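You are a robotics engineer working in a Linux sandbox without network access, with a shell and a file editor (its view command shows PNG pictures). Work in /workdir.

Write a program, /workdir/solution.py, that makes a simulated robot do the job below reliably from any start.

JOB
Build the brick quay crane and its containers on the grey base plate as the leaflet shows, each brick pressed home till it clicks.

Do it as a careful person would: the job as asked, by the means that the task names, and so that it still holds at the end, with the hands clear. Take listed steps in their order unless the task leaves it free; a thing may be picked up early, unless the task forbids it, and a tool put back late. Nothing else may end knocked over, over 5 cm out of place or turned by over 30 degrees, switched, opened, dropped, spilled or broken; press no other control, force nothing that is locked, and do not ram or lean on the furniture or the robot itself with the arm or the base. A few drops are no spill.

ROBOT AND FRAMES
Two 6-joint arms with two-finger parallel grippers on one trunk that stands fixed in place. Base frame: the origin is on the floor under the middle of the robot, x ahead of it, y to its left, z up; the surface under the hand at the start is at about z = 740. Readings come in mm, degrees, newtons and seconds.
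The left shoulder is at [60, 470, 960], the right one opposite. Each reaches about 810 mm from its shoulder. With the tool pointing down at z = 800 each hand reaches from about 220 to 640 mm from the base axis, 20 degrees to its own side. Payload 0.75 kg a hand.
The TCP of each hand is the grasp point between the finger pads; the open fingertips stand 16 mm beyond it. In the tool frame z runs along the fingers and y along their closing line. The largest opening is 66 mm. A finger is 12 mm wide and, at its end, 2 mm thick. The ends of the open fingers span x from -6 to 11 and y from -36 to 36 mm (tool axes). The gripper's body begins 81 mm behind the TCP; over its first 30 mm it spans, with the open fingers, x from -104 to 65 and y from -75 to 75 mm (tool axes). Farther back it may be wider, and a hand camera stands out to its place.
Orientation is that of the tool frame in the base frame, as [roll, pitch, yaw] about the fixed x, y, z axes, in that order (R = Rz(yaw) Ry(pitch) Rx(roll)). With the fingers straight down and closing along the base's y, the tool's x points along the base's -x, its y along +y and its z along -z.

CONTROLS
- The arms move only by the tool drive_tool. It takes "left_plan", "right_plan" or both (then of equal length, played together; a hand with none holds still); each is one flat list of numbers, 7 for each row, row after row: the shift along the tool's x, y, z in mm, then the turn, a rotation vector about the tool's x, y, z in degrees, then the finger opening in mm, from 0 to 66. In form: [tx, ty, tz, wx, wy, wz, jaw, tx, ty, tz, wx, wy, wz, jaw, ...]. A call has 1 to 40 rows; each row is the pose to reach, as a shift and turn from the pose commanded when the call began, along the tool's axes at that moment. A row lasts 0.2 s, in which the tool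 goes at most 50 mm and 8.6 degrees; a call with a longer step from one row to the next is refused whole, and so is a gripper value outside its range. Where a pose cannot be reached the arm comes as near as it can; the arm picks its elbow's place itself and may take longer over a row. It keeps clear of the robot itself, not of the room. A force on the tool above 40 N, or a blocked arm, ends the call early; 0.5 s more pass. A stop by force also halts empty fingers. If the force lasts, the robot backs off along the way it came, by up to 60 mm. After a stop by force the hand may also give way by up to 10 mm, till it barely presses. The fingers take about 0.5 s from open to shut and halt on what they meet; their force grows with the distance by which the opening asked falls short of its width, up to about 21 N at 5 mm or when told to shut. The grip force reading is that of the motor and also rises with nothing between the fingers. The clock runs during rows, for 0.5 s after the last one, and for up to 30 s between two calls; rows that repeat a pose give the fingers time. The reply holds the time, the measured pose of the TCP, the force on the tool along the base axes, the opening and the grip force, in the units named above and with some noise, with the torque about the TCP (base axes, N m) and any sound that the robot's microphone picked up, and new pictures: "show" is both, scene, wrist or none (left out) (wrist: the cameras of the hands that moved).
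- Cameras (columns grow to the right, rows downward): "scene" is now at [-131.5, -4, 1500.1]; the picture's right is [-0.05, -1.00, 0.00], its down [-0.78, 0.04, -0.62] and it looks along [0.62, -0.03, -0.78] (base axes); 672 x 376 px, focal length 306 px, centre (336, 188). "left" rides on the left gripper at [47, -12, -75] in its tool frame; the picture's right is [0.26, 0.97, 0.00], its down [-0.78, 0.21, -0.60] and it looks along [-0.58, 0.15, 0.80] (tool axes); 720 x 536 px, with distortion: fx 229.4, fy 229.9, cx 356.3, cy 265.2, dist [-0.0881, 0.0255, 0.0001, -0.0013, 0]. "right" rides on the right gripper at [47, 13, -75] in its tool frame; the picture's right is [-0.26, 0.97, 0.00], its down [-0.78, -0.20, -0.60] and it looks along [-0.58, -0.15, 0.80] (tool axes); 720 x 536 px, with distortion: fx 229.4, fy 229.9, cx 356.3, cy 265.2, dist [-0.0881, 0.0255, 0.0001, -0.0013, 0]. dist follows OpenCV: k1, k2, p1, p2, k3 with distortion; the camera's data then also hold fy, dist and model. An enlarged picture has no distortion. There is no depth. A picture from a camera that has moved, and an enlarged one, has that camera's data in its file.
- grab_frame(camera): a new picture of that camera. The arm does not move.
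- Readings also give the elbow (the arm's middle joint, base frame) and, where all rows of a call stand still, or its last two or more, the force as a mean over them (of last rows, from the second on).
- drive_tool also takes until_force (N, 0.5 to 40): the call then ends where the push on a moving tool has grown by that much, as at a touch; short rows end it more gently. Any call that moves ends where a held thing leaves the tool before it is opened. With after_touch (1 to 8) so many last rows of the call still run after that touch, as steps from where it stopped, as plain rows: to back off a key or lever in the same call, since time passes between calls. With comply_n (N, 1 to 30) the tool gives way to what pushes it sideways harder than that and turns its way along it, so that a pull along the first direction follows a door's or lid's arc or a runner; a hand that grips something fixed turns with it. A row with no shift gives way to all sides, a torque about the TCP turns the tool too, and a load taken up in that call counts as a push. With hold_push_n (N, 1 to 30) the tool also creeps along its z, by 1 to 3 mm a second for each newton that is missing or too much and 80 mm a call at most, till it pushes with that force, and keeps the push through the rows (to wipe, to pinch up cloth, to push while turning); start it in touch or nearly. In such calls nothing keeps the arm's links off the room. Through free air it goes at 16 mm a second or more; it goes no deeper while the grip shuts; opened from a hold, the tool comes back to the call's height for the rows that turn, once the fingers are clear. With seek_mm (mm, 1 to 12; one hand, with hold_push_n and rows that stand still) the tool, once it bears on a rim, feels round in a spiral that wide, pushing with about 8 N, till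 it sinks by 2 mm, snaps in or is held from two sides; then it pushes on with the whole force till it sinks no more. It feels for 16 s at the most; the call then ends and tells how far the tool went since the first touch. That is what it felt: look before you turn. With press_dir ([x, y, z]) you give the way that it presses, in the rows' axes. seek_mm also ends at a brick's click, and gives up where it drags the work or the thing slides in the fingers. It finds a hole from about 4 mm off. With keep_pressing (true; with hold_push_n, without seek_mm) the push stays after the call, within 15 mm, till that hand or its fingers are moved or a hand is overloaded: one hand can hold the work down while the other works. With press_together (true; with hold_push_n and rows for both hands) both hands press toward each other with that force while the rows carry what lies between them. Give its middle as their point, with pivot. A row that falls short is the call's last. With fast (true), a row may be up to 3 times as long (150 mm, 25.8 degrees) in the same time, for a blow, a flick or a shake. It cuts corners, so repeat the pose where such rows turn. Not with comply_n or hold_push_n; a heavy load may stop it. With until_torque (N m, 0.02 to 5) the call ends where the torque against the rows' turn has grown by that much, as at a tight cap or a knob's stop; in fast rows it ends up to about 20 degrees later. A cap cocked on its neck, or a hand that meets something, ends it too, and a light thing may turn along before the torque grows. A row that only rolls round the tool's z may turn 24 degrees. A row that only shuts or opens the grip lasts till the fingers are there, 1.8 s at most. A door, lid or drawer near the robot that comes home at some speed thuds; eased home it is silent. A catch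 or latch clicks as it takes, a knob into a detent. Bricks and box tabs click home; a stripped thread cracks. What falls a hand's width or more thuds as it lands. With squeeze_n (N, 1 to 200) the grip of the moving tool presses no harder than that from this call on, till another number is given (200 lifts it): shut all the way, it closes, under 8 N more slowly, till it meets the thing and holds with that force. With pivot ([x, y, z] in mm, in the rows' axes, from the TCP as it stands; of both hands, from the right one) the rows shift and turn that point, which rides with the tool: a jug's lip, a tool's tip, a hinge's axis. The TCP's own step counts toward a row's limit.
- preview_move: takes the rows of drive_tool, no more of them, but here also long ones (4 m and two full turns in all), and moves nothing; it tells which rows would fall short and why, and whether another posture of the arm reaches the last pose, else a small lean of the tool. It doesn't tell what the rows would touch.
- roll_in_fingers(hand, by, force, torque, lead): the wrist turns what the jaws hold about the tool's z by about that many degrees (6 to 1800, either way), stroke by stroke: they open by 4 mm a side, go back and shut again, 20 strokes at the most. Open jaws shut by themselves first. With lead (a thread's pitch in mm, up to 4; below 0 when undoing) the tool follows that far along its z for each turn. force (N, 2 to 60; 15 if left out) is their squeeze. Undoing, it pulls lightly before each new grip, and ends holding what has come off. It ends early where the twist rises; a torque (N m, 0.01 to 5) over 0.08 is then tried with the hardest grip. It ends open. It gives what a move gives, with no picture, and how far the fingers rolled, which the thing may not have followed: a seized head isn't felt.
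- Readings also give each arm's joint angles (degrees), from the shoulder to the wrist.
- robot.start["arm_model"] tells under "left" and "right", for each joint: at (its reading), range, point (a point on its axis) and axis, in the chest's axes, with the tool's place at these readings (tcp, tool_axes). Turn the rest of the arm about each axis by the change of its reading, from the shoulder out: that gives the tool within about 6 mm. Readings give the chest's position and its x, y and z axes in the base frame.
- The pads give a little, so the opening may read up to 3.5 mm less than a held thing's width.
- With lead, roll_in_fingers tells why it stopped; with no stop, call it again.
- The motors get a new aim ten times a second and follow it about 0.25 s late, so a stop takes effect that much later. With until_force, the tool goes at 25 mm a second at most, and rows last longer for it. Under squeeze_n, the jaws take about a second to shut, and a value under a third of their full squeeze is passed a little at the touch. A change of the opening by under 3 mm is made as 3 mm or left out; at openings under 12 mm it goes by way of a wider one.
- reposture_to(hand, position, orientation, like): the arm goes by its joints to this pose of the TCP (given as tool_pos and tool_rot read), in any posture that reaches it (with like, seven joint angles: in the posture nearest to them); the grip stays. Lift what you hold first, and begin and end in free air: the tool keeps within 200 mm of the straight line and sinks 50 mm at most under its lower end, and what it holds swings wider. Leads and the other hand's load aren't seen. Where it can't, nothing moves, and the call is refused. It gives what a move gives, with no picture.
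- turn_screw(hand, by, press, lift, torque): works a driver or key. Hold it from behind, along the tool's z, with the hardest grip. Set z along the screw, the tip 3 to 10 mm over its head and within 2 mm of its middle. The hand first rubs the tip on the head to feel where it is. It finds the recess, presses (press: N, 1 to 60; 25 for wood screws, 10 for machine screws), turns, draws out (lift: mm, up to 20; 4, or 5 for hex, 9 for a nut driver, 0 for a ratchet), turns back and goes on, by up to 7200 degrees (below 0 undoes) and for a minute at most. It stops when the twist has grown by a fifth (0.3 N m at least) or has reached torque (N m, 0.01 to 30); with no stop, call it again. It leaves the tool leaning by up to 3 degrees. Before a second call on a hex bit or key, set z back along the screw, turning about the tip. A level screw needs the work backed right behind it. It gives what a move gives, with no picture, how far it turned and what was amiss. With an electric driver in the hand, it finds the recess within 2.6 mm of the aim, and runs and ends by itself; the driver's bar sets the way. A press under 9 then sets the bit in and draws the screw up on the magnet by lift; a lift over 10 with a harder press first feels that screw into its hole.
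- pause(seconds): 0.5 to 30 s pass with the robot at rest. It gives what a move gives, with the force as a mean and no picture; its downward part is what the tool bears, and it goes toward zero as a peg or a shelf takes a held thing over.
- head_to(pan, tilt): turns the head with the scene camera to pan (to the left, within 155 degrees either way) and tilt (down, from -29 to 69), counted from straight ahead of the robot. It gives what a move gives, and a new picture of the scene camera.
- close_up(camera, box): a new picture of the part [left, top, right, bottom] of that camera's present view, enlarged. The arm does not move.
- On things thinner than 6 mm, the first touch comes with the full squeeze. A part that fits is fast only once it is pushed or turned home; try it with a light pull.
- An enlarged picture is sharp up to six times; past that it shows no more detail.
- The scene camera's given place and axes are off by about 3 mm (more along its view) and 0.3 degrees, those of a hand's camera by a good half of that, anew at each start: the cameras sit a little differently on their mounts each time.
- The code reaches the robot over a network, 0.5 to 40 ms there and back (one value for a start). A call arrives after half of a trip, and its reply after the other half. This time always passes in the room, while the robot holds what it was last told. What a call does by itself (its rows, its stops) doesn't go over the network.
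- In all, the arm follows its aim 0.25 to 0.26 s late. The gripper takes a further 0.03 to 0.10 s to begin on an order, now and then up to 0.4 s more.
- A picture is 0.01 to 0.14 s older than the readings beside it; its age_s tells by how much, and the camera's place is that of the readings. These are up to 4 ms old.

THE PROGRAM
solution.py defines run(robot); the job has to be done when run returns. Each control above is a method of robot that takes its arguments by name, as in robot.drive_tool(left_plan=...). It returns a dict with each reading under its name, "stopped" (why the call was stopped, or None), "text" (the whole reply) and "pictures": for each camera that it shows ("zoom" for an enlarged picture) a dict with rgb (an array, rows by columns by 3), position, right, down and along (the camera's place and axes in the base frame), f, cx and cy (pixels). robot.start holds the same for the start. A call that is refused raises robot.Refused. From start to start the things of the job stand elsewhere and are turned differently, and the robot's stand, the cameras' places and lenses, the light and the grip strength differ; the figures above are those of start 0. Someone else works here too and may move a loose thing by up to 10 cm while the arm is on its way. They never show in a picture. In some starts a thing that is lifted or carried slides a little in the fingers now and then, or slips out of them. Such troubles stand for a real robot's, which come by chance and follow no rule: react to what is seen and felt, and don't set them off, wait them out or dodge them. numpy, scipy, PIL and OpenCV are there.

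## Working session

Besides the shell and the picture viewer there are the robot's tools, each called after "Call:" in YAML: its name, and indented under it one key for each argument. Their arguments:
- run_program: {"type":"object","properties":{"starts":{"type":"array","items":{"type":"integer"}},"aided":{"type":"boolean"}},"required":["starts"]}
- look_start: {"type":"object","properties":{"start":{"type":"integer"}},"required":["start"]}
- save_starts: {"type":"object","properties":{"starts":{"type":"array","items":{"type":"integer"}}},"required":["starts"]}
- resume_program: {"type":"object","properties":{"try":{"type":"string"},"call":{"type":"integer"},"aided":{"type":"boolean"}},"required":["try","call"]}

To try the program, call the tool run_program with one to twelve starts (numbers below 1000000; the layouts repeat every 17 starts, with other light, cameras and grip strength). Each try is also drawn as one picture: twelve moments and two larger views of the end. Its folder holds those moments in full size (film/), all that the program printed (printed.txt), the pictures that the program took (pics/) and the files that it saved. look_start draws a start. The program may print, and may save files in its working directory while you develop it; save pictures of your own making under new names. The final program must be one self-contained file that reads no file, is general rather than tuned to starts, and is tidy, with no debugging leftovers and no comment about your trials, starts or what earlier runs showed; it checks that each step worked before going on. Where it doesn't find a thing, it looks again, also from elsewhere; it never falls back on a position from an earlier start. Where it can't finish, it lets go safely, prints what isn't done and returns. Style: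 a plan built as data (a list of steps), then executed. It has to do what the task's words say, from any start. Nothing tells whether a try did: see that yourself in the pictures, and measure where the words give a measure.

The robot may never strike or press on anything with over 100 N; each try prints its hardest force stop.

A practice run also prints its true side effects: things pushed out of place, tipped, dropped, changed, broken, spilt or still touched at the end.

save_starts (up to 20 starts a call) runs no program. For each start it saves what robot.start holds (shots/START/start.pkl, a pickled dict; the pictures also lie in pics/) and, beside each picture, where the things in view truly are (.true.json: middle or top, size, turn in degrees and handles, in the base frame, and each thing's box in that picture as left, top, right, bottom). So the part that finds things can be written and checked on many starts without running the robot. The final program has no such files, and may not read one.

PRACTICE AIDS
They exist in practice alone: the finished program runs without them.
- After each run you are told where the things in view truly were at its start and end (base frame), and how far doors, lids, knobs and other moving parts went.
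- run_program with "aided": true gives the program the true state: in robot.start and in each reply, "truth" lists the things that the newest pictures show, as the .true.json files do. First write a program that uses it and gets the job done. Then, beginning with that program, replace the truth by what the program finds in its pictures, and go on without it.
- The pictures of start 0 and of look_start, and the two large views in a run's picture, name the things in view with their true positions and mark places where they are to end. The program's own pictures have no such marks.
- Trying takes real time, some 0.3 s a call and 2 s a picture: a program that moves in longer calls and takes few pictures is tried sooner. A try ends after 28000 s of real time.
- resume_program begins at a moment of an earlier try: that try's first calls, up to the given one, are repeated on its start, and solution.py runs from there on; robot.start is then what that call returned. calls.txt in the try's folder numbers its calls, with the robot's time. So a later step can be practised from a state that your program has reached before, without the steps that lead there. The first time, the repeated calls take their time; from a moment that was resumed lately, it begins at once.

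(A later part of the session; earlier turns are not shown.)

View /tmp/a.png

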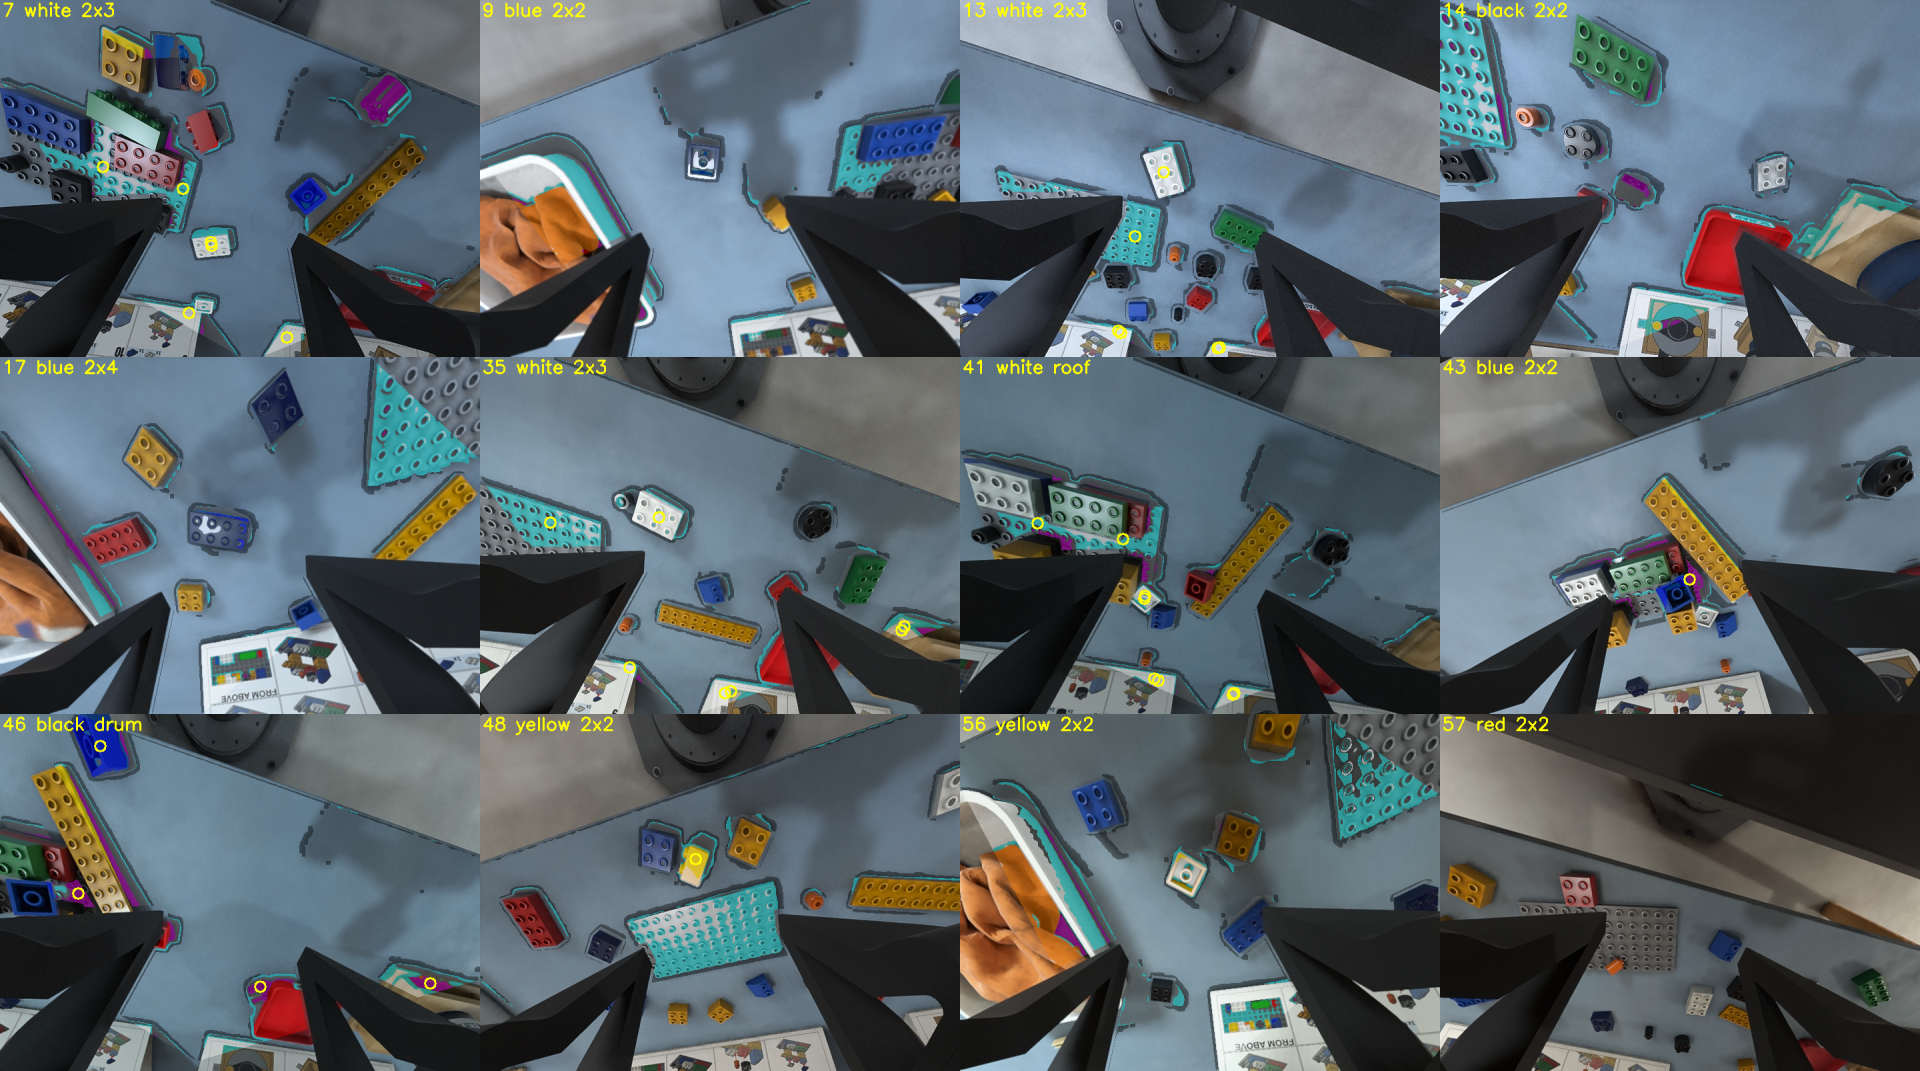

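```bash
cd /workdir && ls && wc -l src/*.py
```

```text
__pycache__
dev
pics
runs
shots
solution.py
src
src_v21
src_v22
src_v23
src_v24
src_v25
start0
    73 src/00_head.py
   276 src/10_geometry.py
   203 src/20_fit.py
   296 src/30_survey.py
   251 src/40_arm.py
   196 src/50_hand.py
   252 src/60_planner.py
   450 src/70_builder.py
  1997 total
```

```bash
cd /workdir && cat src/00_head.py src/10_geometry.py src/20_fit.py
```

```text
"""Builds the brick quay crane of the leaflet on the grey base plate.

The head camera finds the base plate and the loose parts.  Either hand builds; a part that it cannot take well is
first moved to a better place on the table.  The hand's camera measures the held part against the studs below it,
by fitting edge models to enlarged pictures, so the arm's own errors drop out.  A part counts as built when it has
clicked.  Units are mm, degrees and newtons; a pose is a 4 x 4 matrix.
"""
from collections import Counter, namedtuple
from contextlib import suppress
from functools import cached_property, lru_cache
from itertools import combinations, product

import cv2
import numpy as np
from scipy.optimize import linear_sum_assignment
from scipy.spatial import ConvexHull, QhullError
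from scipy.spatial.transform import Rotation

# -------------------------------------------------------------------------------- the plan

PITCH, BRICK, PLATE = 16.0, 19.2, 6.4
PLAY = 0.25                                     # a body is this much smaller than its cells, on each side
STUD_HEIGHT, STUD_RADIUS, BORE_RADIUS = 4.0, 4.62, 2.85
WALL, TUBE_RADII = 2.95, (6.5, 4.62)            # of a part's hollow underside
SLOPE_LIP = 6.9

Kind = namedtuple("Kind", "colour form length width height")
KINDS = {
    "base plate": Kind("grey", "box", 12, 6, PLATE),
    "red 2x4": Kind("red", "box", 4, 2, BRICK),
    "blue 2x4": Kind("blue", "box", 4, 2, BRICK),
    "green 2x4": Kind("green", "box", 4, 2, BRICK),
    "white 2x3": Kind("white", "box", 3, 2, BRICK),
    "black 2x2": Kind("black", "box", 2, 2, BRICK),
    "yellow 2x2": Kind("yellow", "box", 2, 2, BRICK),
    "blue 2x2": Kind("blue", "box", 2, 2, BRICK),
    "red 2x2": Kind("red", "box", 2, 2, BRICK),
    "clear 2x2": Kind("clear", "box", 2, 2, BRICK),
    "yellow beam": Kind("yellow", "box", 10, 2, PLATE),
    "white roof": Kind("white", "box", 2, 2, PLATE),
    "blue slope": Kind("blue", "slope", 2, 2, BRICK),
    "black drum": Kind("black", "round", 2, 2, BRICK),
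    "black bollard": Kind("black", "round", 1, 1, BRICK),
    "orange lamp": Kind("orange", "round", 1, 1, BRICK),
}

# Columns count from the left and rows from the front of the leaflet's view from above; both name a part's
# first stud.  The level is the height of its foot over the base plate's face.
Step = namedtuple("Step", "panel kind column row level")
BEAM_TOP = 3 * BRICK + PLATE
PLAN = [
    Step(2, "red 2x4", 1, 0, 0),
    Step(2, "blue 2x4", 7, 0, 0),
    Step(2, "black bollard", 11, 4, 0),
    Step(3, "black 2x2", 1, 4, 0),
    Step(3, "black 2x2", 7, 4, 0),
    Step(4, "green 2x4", 2, 0, BRICK),
    Step(4, "white 2x3", 7, 0, BRICK),
    Step(5, "yellow 2x2", 1, 4, BRICK),
    Step(5, "yellow 2x2", 7, 4, BRICK),
    Step(6, "yellow 2x2", 1, 4, 2 * BRICK),
    Step(6, "yellow 2x2", 7, 4, 2 * BRICK),
    Step(7, "yellow beam", 1, 4, 3 * BRICK),
    Step(8, "blue 2x2", 1, 4, BEAM_TOP),
    Step(8, "red 2x2", 4, 4, BEAM_TOP),
    Step(8, "clear 2x2", 7, 4, BEAM_TOP),
    Step(9, "white roof", 7, 4, BEAM_TOP + BRICK),
    Step(9, "blue slope", 1, 4, BEAM_TOP + BRICK),
    Step(10, "black drum", 4, 4, BEAM_TOP + BRICK),
    Step(10, "orange lamp", 7, 4, BEAM_TOP + BRICK + PLATE),
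]


# -------------------------------------------------------------------------------- poses

def pose(position=(0, 0, 0), rotation=np.eye(3)):
    matrix = np.eye(4)
    matrix[:3, :3], matrix[:3, 3] = rotation, position
    return matrix


def turn(x=0.0, y=0.0, z=0.0):
    """The rotation matrix of a rotation vector."""
    return Rotation.from_rotvec([x, y, z], degrees=True).as_matrix()


def rotvec(matrix):
    return Rotation.from_matrix(matrix[:3, :3]).as_rotvec(degrees=True)


def inverse(matrix):
    rotation = matrix[:3, :3].T
    return pose(-rotation @ matrix[:3, 3], rotation)


def apply(matrix, points):
    return np.asarray(points, float) @ matrix[:3, :3].T + matrix[:3, 3]


def raised(matrix, height):
    return pose([0, 0, height]) @ matrix


def offset_of(matrix):
    """A pose as six numbers: its shift and its rotation vector."""
    return np.r_[matrix[:3, 3], rotvec(matrix)]


def offset(x=0.0, y=0.0, z=0.0, rx=0.0, ry=0.0, rz=0.0):
    return pose([x, y, z], turn(rx, ry, rz))


def yaw_of(matrix):
    return np.degrees(np.arctan2(matrix[1, 0], matrix[0, 0]))


def norm(vectors):
    return np.linalg.norm(vectors, axis=-1)


def either_way(limit, step):
    """Whole steps from about -limit to about limit."""
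    count = int(limit / step + 0.5)
    return np.arange(-count, count + 1) * step


def ring(count):
    """Level unit vectors, evenly round."""
    angles = np.arange(count) * 2 * np.pi / count
    return np.c_[np.cos(angles), np.sin(angles), np.zeros(count)]


# -------------------------------------------------------------------------------- shapes

UP = np.array([0.0, 0.0, 1.0])


class Shape:
    """A rigid body made of convex blocks and upright cylinders, with points along its edges.

    A row of `edges` holds a point, the edge's direction there and, on a stud's rim, the normal of the wall.
    """

    def __init__(self):
        self.blocks, self.cylinders, self.barrels, self.hulls = [], [], [], []
        self.edges = np.zeros((0, 9))

    @property
    def length(self):
        return np.ptp(self.hulls[0][:, 0])

    @property
    def middle(self):
        return self.hulls[0].mean(0)

    def add_edge(self, points, directions, walls=(0, 0, 0)):
        columns = np.broadcast_arrays(points, directions, walls)
        self.edges = np.vstack([self.edges, np.hstack(columns)])

    def add_line(self, first, last):
        length = norm(last - first)
        self.add_edge(np.linspace(first, last, int(length / 1.6) + 2)[1:-1], (last - first) / length)

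    def add_circle(self, centre, radius):
        out = ring(int(radius * 5))
        self.add_edge(centre + radius * out, np.cross(UP, out))
        return centre + radius * out

    def add_block(self, corners):
        corners = np.array(corners, float)
        faces = np.unique(ConvexHull(corners).equations.round(6), axis=0)
        self.blocks.append(faces)
        self.hulls.append(corners)
        on_face = np.abs(corners @ faces[:, :3].T + faces[:, 3]) < 1e-3
        for i, j in combinations(range(len(corners)), 2):
            if (on_face[i] & on_face[j]).sum() == 2:
                self.add_line(corners[i], corners[j])

    def add_barrel(self, foot, radius, height):
        self.cylinders.append([*foot, radius, height])
        self.barrels.append((foot, radius, height))
        self.hulls.append(np.vstack([self.add_circle(foot + level * UP, radius) for level in (0, height)]))

    def add_stud(self, foot):
        self.cylinders.append([*foot, STUD_RADIUS, STUD_HEIGHT])
        for radius, count, side in ((STUD_RADIUS, 16, 1), (BORE_RADIUS, 12, -1)):
            out = ring(count)
            self.add_edge(foot + radius * out + STUD_HEIGHT * UP, np.cross(UP, out), side * out)

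    def add_part(self, name, foot):
        kind = KINDS[name]
        x, y = half_size(name) - PLAY
        if kind.form == "round":
            self.add_barrel(foot, x, kind.height)
        else:
            section = [(-x, 0), (x, 0), (x, kind.height)]
            section += [(0, kind.height), (-x, SLOPE_LIP)] if kind.form == "slope" else [(-x, kind.height)]
            self.add_block([foot + (along, across, up) for along, up in section for across in (-y, y)])
        for column, row in product(range(kind.form == "slope", kind.length), range(kind.width)):
            self.add_stud(foot + np.r_[(np.array([column, row]) + 0.5) * PITCH - half_size(name), kind.height])

    def add_underside(self, name):
        kind, (x, y) = KINDS[name], half_size(name) - PLAY - WALL
        if kind.form == "round":
            self.add_circle(np.zeros(3), x)
        else:
            corners = np.array([(x, y, 0), (-x, y, 0), (-x, -y, 0), (x, -y, 0)])
            for k in range(4):
                self.add_line(corners[k - 1], corners[k])
        for *node, radius in product(range(1, kind.length), range(1, kind.width), TUBE_RADII):
            self.add_circle(np.r_[np.array(node) * PITCH - half_size(name), 0], radius)

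    def edges_from(self, eye):
        """The edges, together with the outlines that round bodies show to this eye."""
        rows = [self.edges]
        for foot, radius, height in self.barrels:
            towards = (eye - foot) * (1, 1, 0)
            angle = np.degrees(np.arccos(min(1.0, radius / norm(towards))))
            for side, level in product((-1, 1), np.arange(1, height - 0.5, 1.2)):
                point = foot + turn(z=side * angle) @ towards * radius / norm(towards) + level * UP
                rows.append([np.r_[point, UP, 0, 0, 0]])
        return np.vstack(rows)

    def hides(self, eye, points, margin=-0.02):
        """Which of the points the body, grown by the margin, hides from the eye."""
        rays = points - eye
        hidden = np.zeros(len(points), bool)
        for faces in self.blocks:
            rate = rays @ faces[:, :3].T + 1e-12
            crossing = (margin - faces[:, :3] @ eye - faces[:, 3]) / rate
            enters, leaves = np.where(rate < 0, crossing, 0).max(1), np.where(rate > 0, crossing, 1).min(1)
            hidden |= enters < leaves
        if self.cylinders:
            x, y, z, radius, height = np.array(self.cylinders, np.float32).T
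            centres, flat = np.array([x - eye[0], y - eye[1]], np.float32), rays[:, :2].astype(np.float32)
            square = (flat ** 2).sum(1, keepdims=True) + 1e-6
            nearest = flat @ centres / square
            spread = nearest ** 2 - ((centres ** 2).sum(0) - (radius + margin) ** 2) / square
            ray, hit = np.nonzero(spread > 0)
            nearest, spread = nearest[ray, hit], np.sqrt(spread[ray, hit])
            levels = (np.array([z[hit] - margin, z[hit] + height[hit] + margin]) - eye[2]) / (rays[ray, 2] + 1e-9)
            enters, leaves = np.maximum(nearest - spread, levels.min(0)), np.minimum(nearest + spread, levels.max(0))
            hidden[ray[enters < np.minimum(leaves, 1)]] = True
        return hidden


def half_size(name):
    return np.array([KINDS[name].length, KINDS[name].width]) * PITCH / 2


def is_flat(name):
    return KINDS[name].height == PLATE


def is_narrow(name):
    """Whether a part is too small for a picture to tell its distance and its turn."""
    return KINDS[name].width == 1


def symmetry(name):
    """The least turn about the upright that leaves a part looking the same; any will do for a round single stud."""
    kind = KINDS[name]
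    return 360 if kind.form == "slope" else 180 if kind.length > kind.width else 90 if kind.length > 1 else 15


def seat_of(step):
    """Where the middle of a step's foot belongs, in the frame of the base plate's foot."""
    corner = np.array([step.column, step.row]) * PITCH - half_size("base plate")
    return np.r_[corner + half_size(step.kind), PLATE + step.level]


def cells_of(step):
    kind = KINDS[step.kind]
    return set(product(range(step.column, step.column + kind.length), range(step.row, step.row + kind.width)))


def studs_under(step):
    """The studs that hold a step's part, in the frame of its foot."""
    below = [cells_of(other) for other in PLAN if abs(other.level + KINDS[other.kind].height - step.level) < 0.1]
    cells = np.array(sorted(cells_of(step) & set().union(*below) if below else cells_of(step)))
    return np.c_[(cells - (step.column, step.row) + 0.5) * PITCH - half_size(step.kind), np.zeros(len(cells))]


@lru_cache(maxsize=None)
def shape_of(name, built=()):
    """A part with its foot at the origin; the base plate comes with the steps that are built on it."""
    shape = Shape()
    shape.add_part(name, np.zeros(3))
    for step in built:
        shape.add_part(step.kind, seat_of(step))
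    if name != "base plate":
        shape.add_underside(name)
    return shape


def resting(name, attitude):
    """The part turned like this, with its middle over the origin and its lowest point level with the origin."""
    shape = shape_of(name)
    centred = attitude @ pose(-shape.middle)
    return raised(centred, -apply(centred, shape.edges[:, :3])[:, 2].min())


@lru_cache(maxsize=None)
def lying_poses(name):
    """The ways in which a part can lie on a level face; the first is upright."""
    form, period = KINDS[name].form, symmetry(name)
    sides = [offset(ry=90) @ offset(rz=spin) for spin in range(0, period, 30 if form == "round" else 90)]
    sides = [] if is_flat(name) else sides + [offset(ry=-142)] * (form == "slope")
    faces = [(pose(), period), (offset(rx=180), period)] + [(side, 360) for side in sides]
    step = min(240 / shape_of(name).length, 15)
    return np.array([resting(name, offset(rz=yaw) @ face) for face, span in faces for yaw in np.arange(0, span, step)])


# Cuts through a finger, in the tool frame: z, least x, greatest x, thickness.
FINGER_CUTS = ((16, -1.9, 8.25, 1.5), (-14, -12.7, 13.5, 17.3), (-31, -18.8, 16.5, 27), (-52, -26, 30, 27),
               (-70, -22, 25, 25))
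PAD_X, TIP_Z = 3.1, 16.0
RECESS = 0.103                                  # how steeply a finger's inner face draws back from its tip
TIP = np.array([PAD_X, 0.0, TIP_Z])
BODY_POINTS = np.array([
    *product((-22, 18), np.linspace(-76, 76, 7), (-72, -96)),               # the fingers' rail
    *product((-38, 0, 30), (-30, 0, 30), (-92, -145, -200)),                # the motor and the wrist
    *product((-110, -85, -60), (-26, 0, 26), (-93, -133)),                  # the bracket
    *product((38, 68), (-28, 0, 28), (-67, -92)),                           # the camera
])


@lru_cache(maxsize=None)
def finger_shape(gap, cuts=FINGER_CUTS):
    """The two fingers in the tool frame."""
    shape = Shape()
    for side, pair in product((-1, 1), zip(cuts, cuts[1:])):
        shape.add_block([(x, side * (gap / 2 + y), z) for z, *xs, thick in pair for x in xs
                         for y in (RECESS * (TIP_Z - z), thick)])
    shape.edges = shape.edges[shape.edges[:, 2] > cuts[-1][0] + 1]
    return shape


@lru_cache(maxsize=None)
def hand_points(gap, margin):
    """Points on the fingers and the gripper's body, grown sideways by the margin."""
    points = []
    for z in (16, 11, 5, -2, -14, -31, -52):
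        low, high, thick = (np.interp(z, *np.array(FINGER_CUTS)[::-1, [0, k]].T) for k in (1, 2, 3))
        points += [(x, side * (gap / 2 + y), z) for x in (low - margin, PAD_X, high + margin)
                   for side in (-1, 1) for y in (0, thick + margin)]
    return np.vstack([points, BODY_POINTS + 1.5 * margin * np.sign(BODY_POINTS) * (1, 1, 0)])


# -------------------------------------------------------------------------------- edge fitting

TONES = np.array([[0.3, 0.59, 0.11], [0.4, -0.335, -0.065], [-0.135, -0.265, 0.4]])     # brightness and two tints


def least_score(name):
    """What a fit scores at the least if the thing is there.  Black and clear parts show fewer of their edges."""
    return 0.33 if KINDS[name].colour in ("black", "clear") else 0.41


class Picture:
    """An undistorted picture and the pose that its camera was read at."""

    def __init__(self, data):
        self.f, self.centre = data["f"], np.array([data["cx"], data["cy"]])
        axes = Rotation.from_matrix(np.transpose([data["right"], data["down"], data["along"]]))
        self.pose = pose(data["position"], axes.as_matrix())
        self.rgb = np.ascontiguousarray(data["rgb"], np.uint8)
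        if data.get("dist") is not None:
            lens = np.array([[self.f, 0, data["cx"]], [0, data["fy"], data["cy"]], [0, 0, 1]])
            plain = np.array([[self.f, 0, data["cx"]], [0, self.f, data["cy"]], [0, 0, 1]])
            self.rgb = cv2.undistort(self.rgb, lens, np.array(data["dist"], float), None, plain)
        self.size = np.array(self.rgb.shape[1::-1])
        self.tone = cv2.transform(cv2.GaussianBlur(self.rgb.astype(np.float32), (0, 0), 0.7), TONES)
        self.level = cv2.GaussianBlur(self.tone[..., 0], (0, 0), 4) + 25

    def project(self, points):
        """Pixels of points that are given in the camera's frame."""
        return points[..., :2] / np.maximum(points[..., 2:], 1.0) * self.f + self.centre

    def shows(self, pixels, border=3):
        return ((pixels >= border) & (pixels <= self.size - 1 - border)).all(-1)

    @cached_property
    def edge_maps(self):
        """For eight directions, at half size: how surely an edge runs across that direction near each pixel."""
        across, down = (cv2.Sobel(self.tone, -1, *order) / (8 * self.level[..., None]) for order in ((1, 0), (0, 1)))
        xx, xy, yy = (across ** 2).sum(2), (across * down).sum(2), (down ** 2).sum(2)
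        maps = []
        for x, y, _ in ring(16)[:8]:
            power = np.maximum((x * x - y * y) * (xx - yy) + 4 * x * y * xy, 0)
            sure = cv2.dilate((power / (xx + yy + 0.025 ** 2)).astype(np.float32) ** 2, np.ones((3, 3)))
            maps.append(cv2.GaussianBlur(sure, (0, 0), 1.0)[::2, ::2])
        return np.array(maps)


def sample(image, pixels):
    """The image's values at a two-dimensional array of pixels."""
    return cv2.remap(image, pixels.astype(np.float32), None, cv2.INTER_LINEAR, borderMode=cv2.BORDER_REPLICATE)


def visible_edges(picture, shape, seen_at, screens=()):
    """The edge points that the picture shows.  All poses, those of the (shape, pose) screens too, are the camera's."""
    eye = inverse(seen_at)[:3, 3]
    edges = shape.edges_from(eye)
    points = apply(seen_at, edges[:, :3])
    keep = picture.shows(picture.project(points), 5) & (points[:, 2] > 10)
    for screen, at in screens:
        keep[keep] = ~screen.hides(inverse(at)[:3, 3], apply(inverse(at), points[keep]), margin=1.0)
    keep[keep] = ~shape.hides(eye, edges[keep, :3])
    if eye[2] < 0.4 * norm(eye):                # seen from the side, points crowd on each other and count only once
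        cells = np.round(points[keep, :2] / points[keep, 2:] * seen_at[2, 3] / 1.5) @ (1, 1j)
        return edges[keep][np.sort(np.unique(cells, return_index=True)[1])]
    return edges[keep]


def edge_profiles(picture, edges, seen_at, reach):
    """Each edge point's pixel and normal, and the picture's contrast along that normal, in half pixels."""
    points = apply(seen_at, edges[:, :3])
    pixels = picture.project(points)
    along = picture.project(points + 0.1 * edges[:, 3:6] @ seen_at[:3, :3].T) - pixels
    along /= norm(along)[:, None] + 1e-9
    normals = along[:, ::-1] * (-1, 1)
    offsets = np.arange(-reach - 1, reach + 1.25, 0.5)
    line = pixels[:, None] + offsets[:, None] * normals[:, None]
    tones = sum(sample(picture.tone, line + aside * along[:, None]) for aside in (-1.2, 0, 1.2)) / 3
    change = (tones[:, 2:] - tones[:, :-2]) / sample(picture.level, pixels[:, None])[..., None]
    contrast = norm(change)
    # A stud's wall is darker than its top, so there the contrast has a sign.
    walls = edges[:, 6:] @ seen_at[:3, :3].T
    faces_us = (walls * points).sum(1) < 0
    sign = np.sign(((picture.project(points + 0.1 * walls) - pixels) * normals).sum(1))
    contrast[faces_us] = np.maximum(-sign[:, None] * change[..., 0], 0)[faces_us]
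    return pixels, normals, offsets[1:-1], contrast


def edge_peaks(offsets, contrast):
    """Where each profile has its peaks, and how much each counts (0 where there is none)."""
    before, here, after = contrast[:, :-2], contrast[:, 1:-1], contrast[:, 2:]
    places = offsets[1:-1] + 0.25 * np.clip((after - before) / np.maximum(2 * here - before - after, 1e-6), -1, 1)
    return places, np.where((here >= before) & (here > after), here ** 2 / (here ** 2 + 0.025 ** 2), 0)


class Fit(namedtuple("Fit", "pose score count doubt", defaults=[None])):
    @property
    def worth(self):
        """For choosing among fits that show more or less of a thing."""
        return (self.score - 0.3) * self.count


def fit_shape(picture, shape, guess, screens=(), widths=(4, 2.5, 1.5, 1), slack=(20, 20, 20, 10, 10, 10)):
    """Moves the shape, from a guess in the camera's frame, until its edges lie on those of the picture.

    The widths are those of the search, in pixels, round by round.  The slack tells how far the guess may be off,
    along and about the shape's own axes.  The score is the share of the visible edge that was found.
    """
    seen_at, moved, score, edges = guess, np.zeros(6), 0.0, ()
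    stiffness = 1 / np.square(slack)
    for width in widths:
        edges = visible_edges(picture, shape, seen_at, screens)
        if len(edges) < 20:
            return Fit(seen_at, 0.0, len(edges))
        pixels, normals, offsets, contrast = edge_profiles(picture, edges, seen_at, np.ceil(2.2 * width))
        places, worth = edge_peaks(offsets, contrast)
        rows = np.arange(len(edges))
        for spread in width * np.array([1, 1, 0.85, 0.7, 0.6]):
            points = apply(seen_at, edges[:, :3])
            misses = places - ((picture.project(points) - pixels) * normals).sum(1)[:, None]
            weights = worth * np.exp(-0.5 * (misses / spread) ** 2)
            best = weights.argmax(1)
            miss, weight = misses[rows, best], weights[rows, best]
            pull = np.c_[normals, -(normals * points[:, :2]).sum(1) / points[:, 2]] * picture.f / points[:, 2:]
            pull = pull @ seen_at[:3, :3]
            slopes = np.c_[pull, np.radians(np.cross(edges[:, :3], pull))]
            weighted = slopes.T * weight / (2 * spread) ** 2
            doubt = np.linalg.inv(weighted @ slopes + np.diag(stiffness))
            step = doubt @ (weighted @ miss - stiffness * moved)
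            seen_at, moved, score = seen_at @ pose(step[:3], turn(*step[3:])), moved + step, weight.mean()
    return Fit(seen_at, score, len(edges), doubt)


def counted_off(picture, shape, fit, screens):
    """Studs look alike, so a fit may be off by whole studs.  This moves it on by one for as long as it gains."""
    rivals = [fit_shape(picture, shape, fit.pose @ pose(PITCH * way), screens, (1.5, 1), (1, 1, 0.2, 0.1, 0.1, 0.5))
              for way in (np.zeros(3), *ring(4))]
    best = max(rivals, key=lambda rival: rival.worth)
    return counted_off(picture, shape, best, screens) if best.worth > 1.03 * max(rivals[0].worth, 0) + 8 else fit


def edge_template(picture, shape, guess, screens):
    """A few hundred of the visible edge points, in the camera's frame, and the edge map that each belongs to."""
    edges = visible_edges(picture, shape, guess, screens)
    edges = edges[::len(edges) // 400 * 2 + 1]
    points = apply(guess, edges[:, :3])
    along = picture.project(points + 0.1 * edges[:, 3:6] @ guess[:3, :3].T) - picture.project(points)
    return points, np.round(np.arctan2(along[:, 0], -along[:, 1]) * 8 / np.pi).astype(int) % 8


def best_peaks(scores, keep):
    peaks = np.argwhere(scores == cv2.dilate(scores, np.ones((7, 7))))
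    return peaks[np.argsort(-scores[tuple(peaks.T)])[:keep]]


def search_far(picture, shape, guesses, reach, keep):
    """Slides each guess over the picture by up to `reach` pixels; gives the best places as fits."""
    half = int(reach / 2) + 1
    maps = np.pad(picture.edge_maps, ((0, 0), (half, half + 1), (half, half + 1)))
    windows = np.lib.stride_tricks.sliding_window_view(maps, (2 * half + 1,) * 2, axis=(1, 2))
    found = []
    for guess in guesses:
        points, directions = edge_template(picture, shape, guess, ())
        if len(points) >= 20:
            columns, rows = np.round(picture.project(points) / 2).astype(int).T
            scores = windows[directions, rows, columns].mean(0)
            for peak in best_peaks(scores, keep):
                shift = (peak[::-1] - half) * 2 * np.median(points[:, 2]) / picture.f
                found.append(Fit(pose([*shift, 0]) @ guess, scores[tuple(peak)], len(points)))
    return sorted(found, key=lambda fit: -fit.score)[:keep]


def search_near(picture, shape, guesses, reach, screens, keep, axes=(0, 1)):
    """Slides each guess along two of the first one's axes by up to `reach` mm, in true perspective."""
    step = max(2.5 * guesses[0][2, 3] / picture.f, reach / 25)
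    steps = np.arange(-(reach // step), reach // step + 1) * step
    shifts = np.float32(np.stack(np.meshgrid(steps, steps), -1) @ guesses[0][:3, axes].T)
    maps, found = np.pad(picture.edge_maps, ((0, 0), (1, 1), (1, 1)), constant_values=0.25), []
    for guess in guesses:
        points, directions = edge_template(picture, shape, guess, screens)
        if len(points) >= 20:
            pixels = picture.project(np.float32(points) + shifts[:, :, None])
            cells = np.clip(np.int32(pixels / 2 + 1.5), 0, np.array(maps.shape[:0:-1]) - 1)
            scores = maps[directions, cells[..., 1], cells[..., 0]].mean(-1)
            for peak in map(tuple, best_peaks(scores, keep)):
                found.append(Fit(pose(shifts[peak]) @ guess, scores[peak], len(points)))
    return sorted(found, key=lambda fit: -fit.score)[:keep]


def fit_lying(picture, name, floors, screens):
    """Fits a part that lies in any way near one of these level poses: flat on a face, unless it is clearly aslant."""
    shape, widths, fits = shape_of(name), (5, 3, 2, 1.2), []
    guesses = (floors[:, None] @ lying_poses(name)).reshape(-1, 4, 4)
    for found in search_near(picture, shape, guesses, 10 + shape.length / 5, screens, keep=30):
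        upward = np.abs(floors[0, :3, 2] @ found.pose[:3, :3])
        fits.append(fit_shape(picture, shape, found.pose, screens, widths, 0.5 + 8 * np.r_[1 - upward, upward]))
    flat = max(fits, key=lambda fit: fit.worth)
    for angle in (16, 10, 5):
        tilts = [offset(*shape.middle, *angle * axis) @ pose(-shape.middle) for axis in (*np.eye(3), *-np.eye(3))]
        fits += [fit_shape(picture, shape, fit.pose @ tilt, screens, widths, (4, 4, 4, 12, 12, 12))
                 for fit in sorted(fits, key=lambda fit: -fit.worth)[:4] for tilt in tilts]
    free = max(fits, key=lambda fit: fit.worth)
    return free if free.worth > flat.worth + 0.07 * free.count else flat
```

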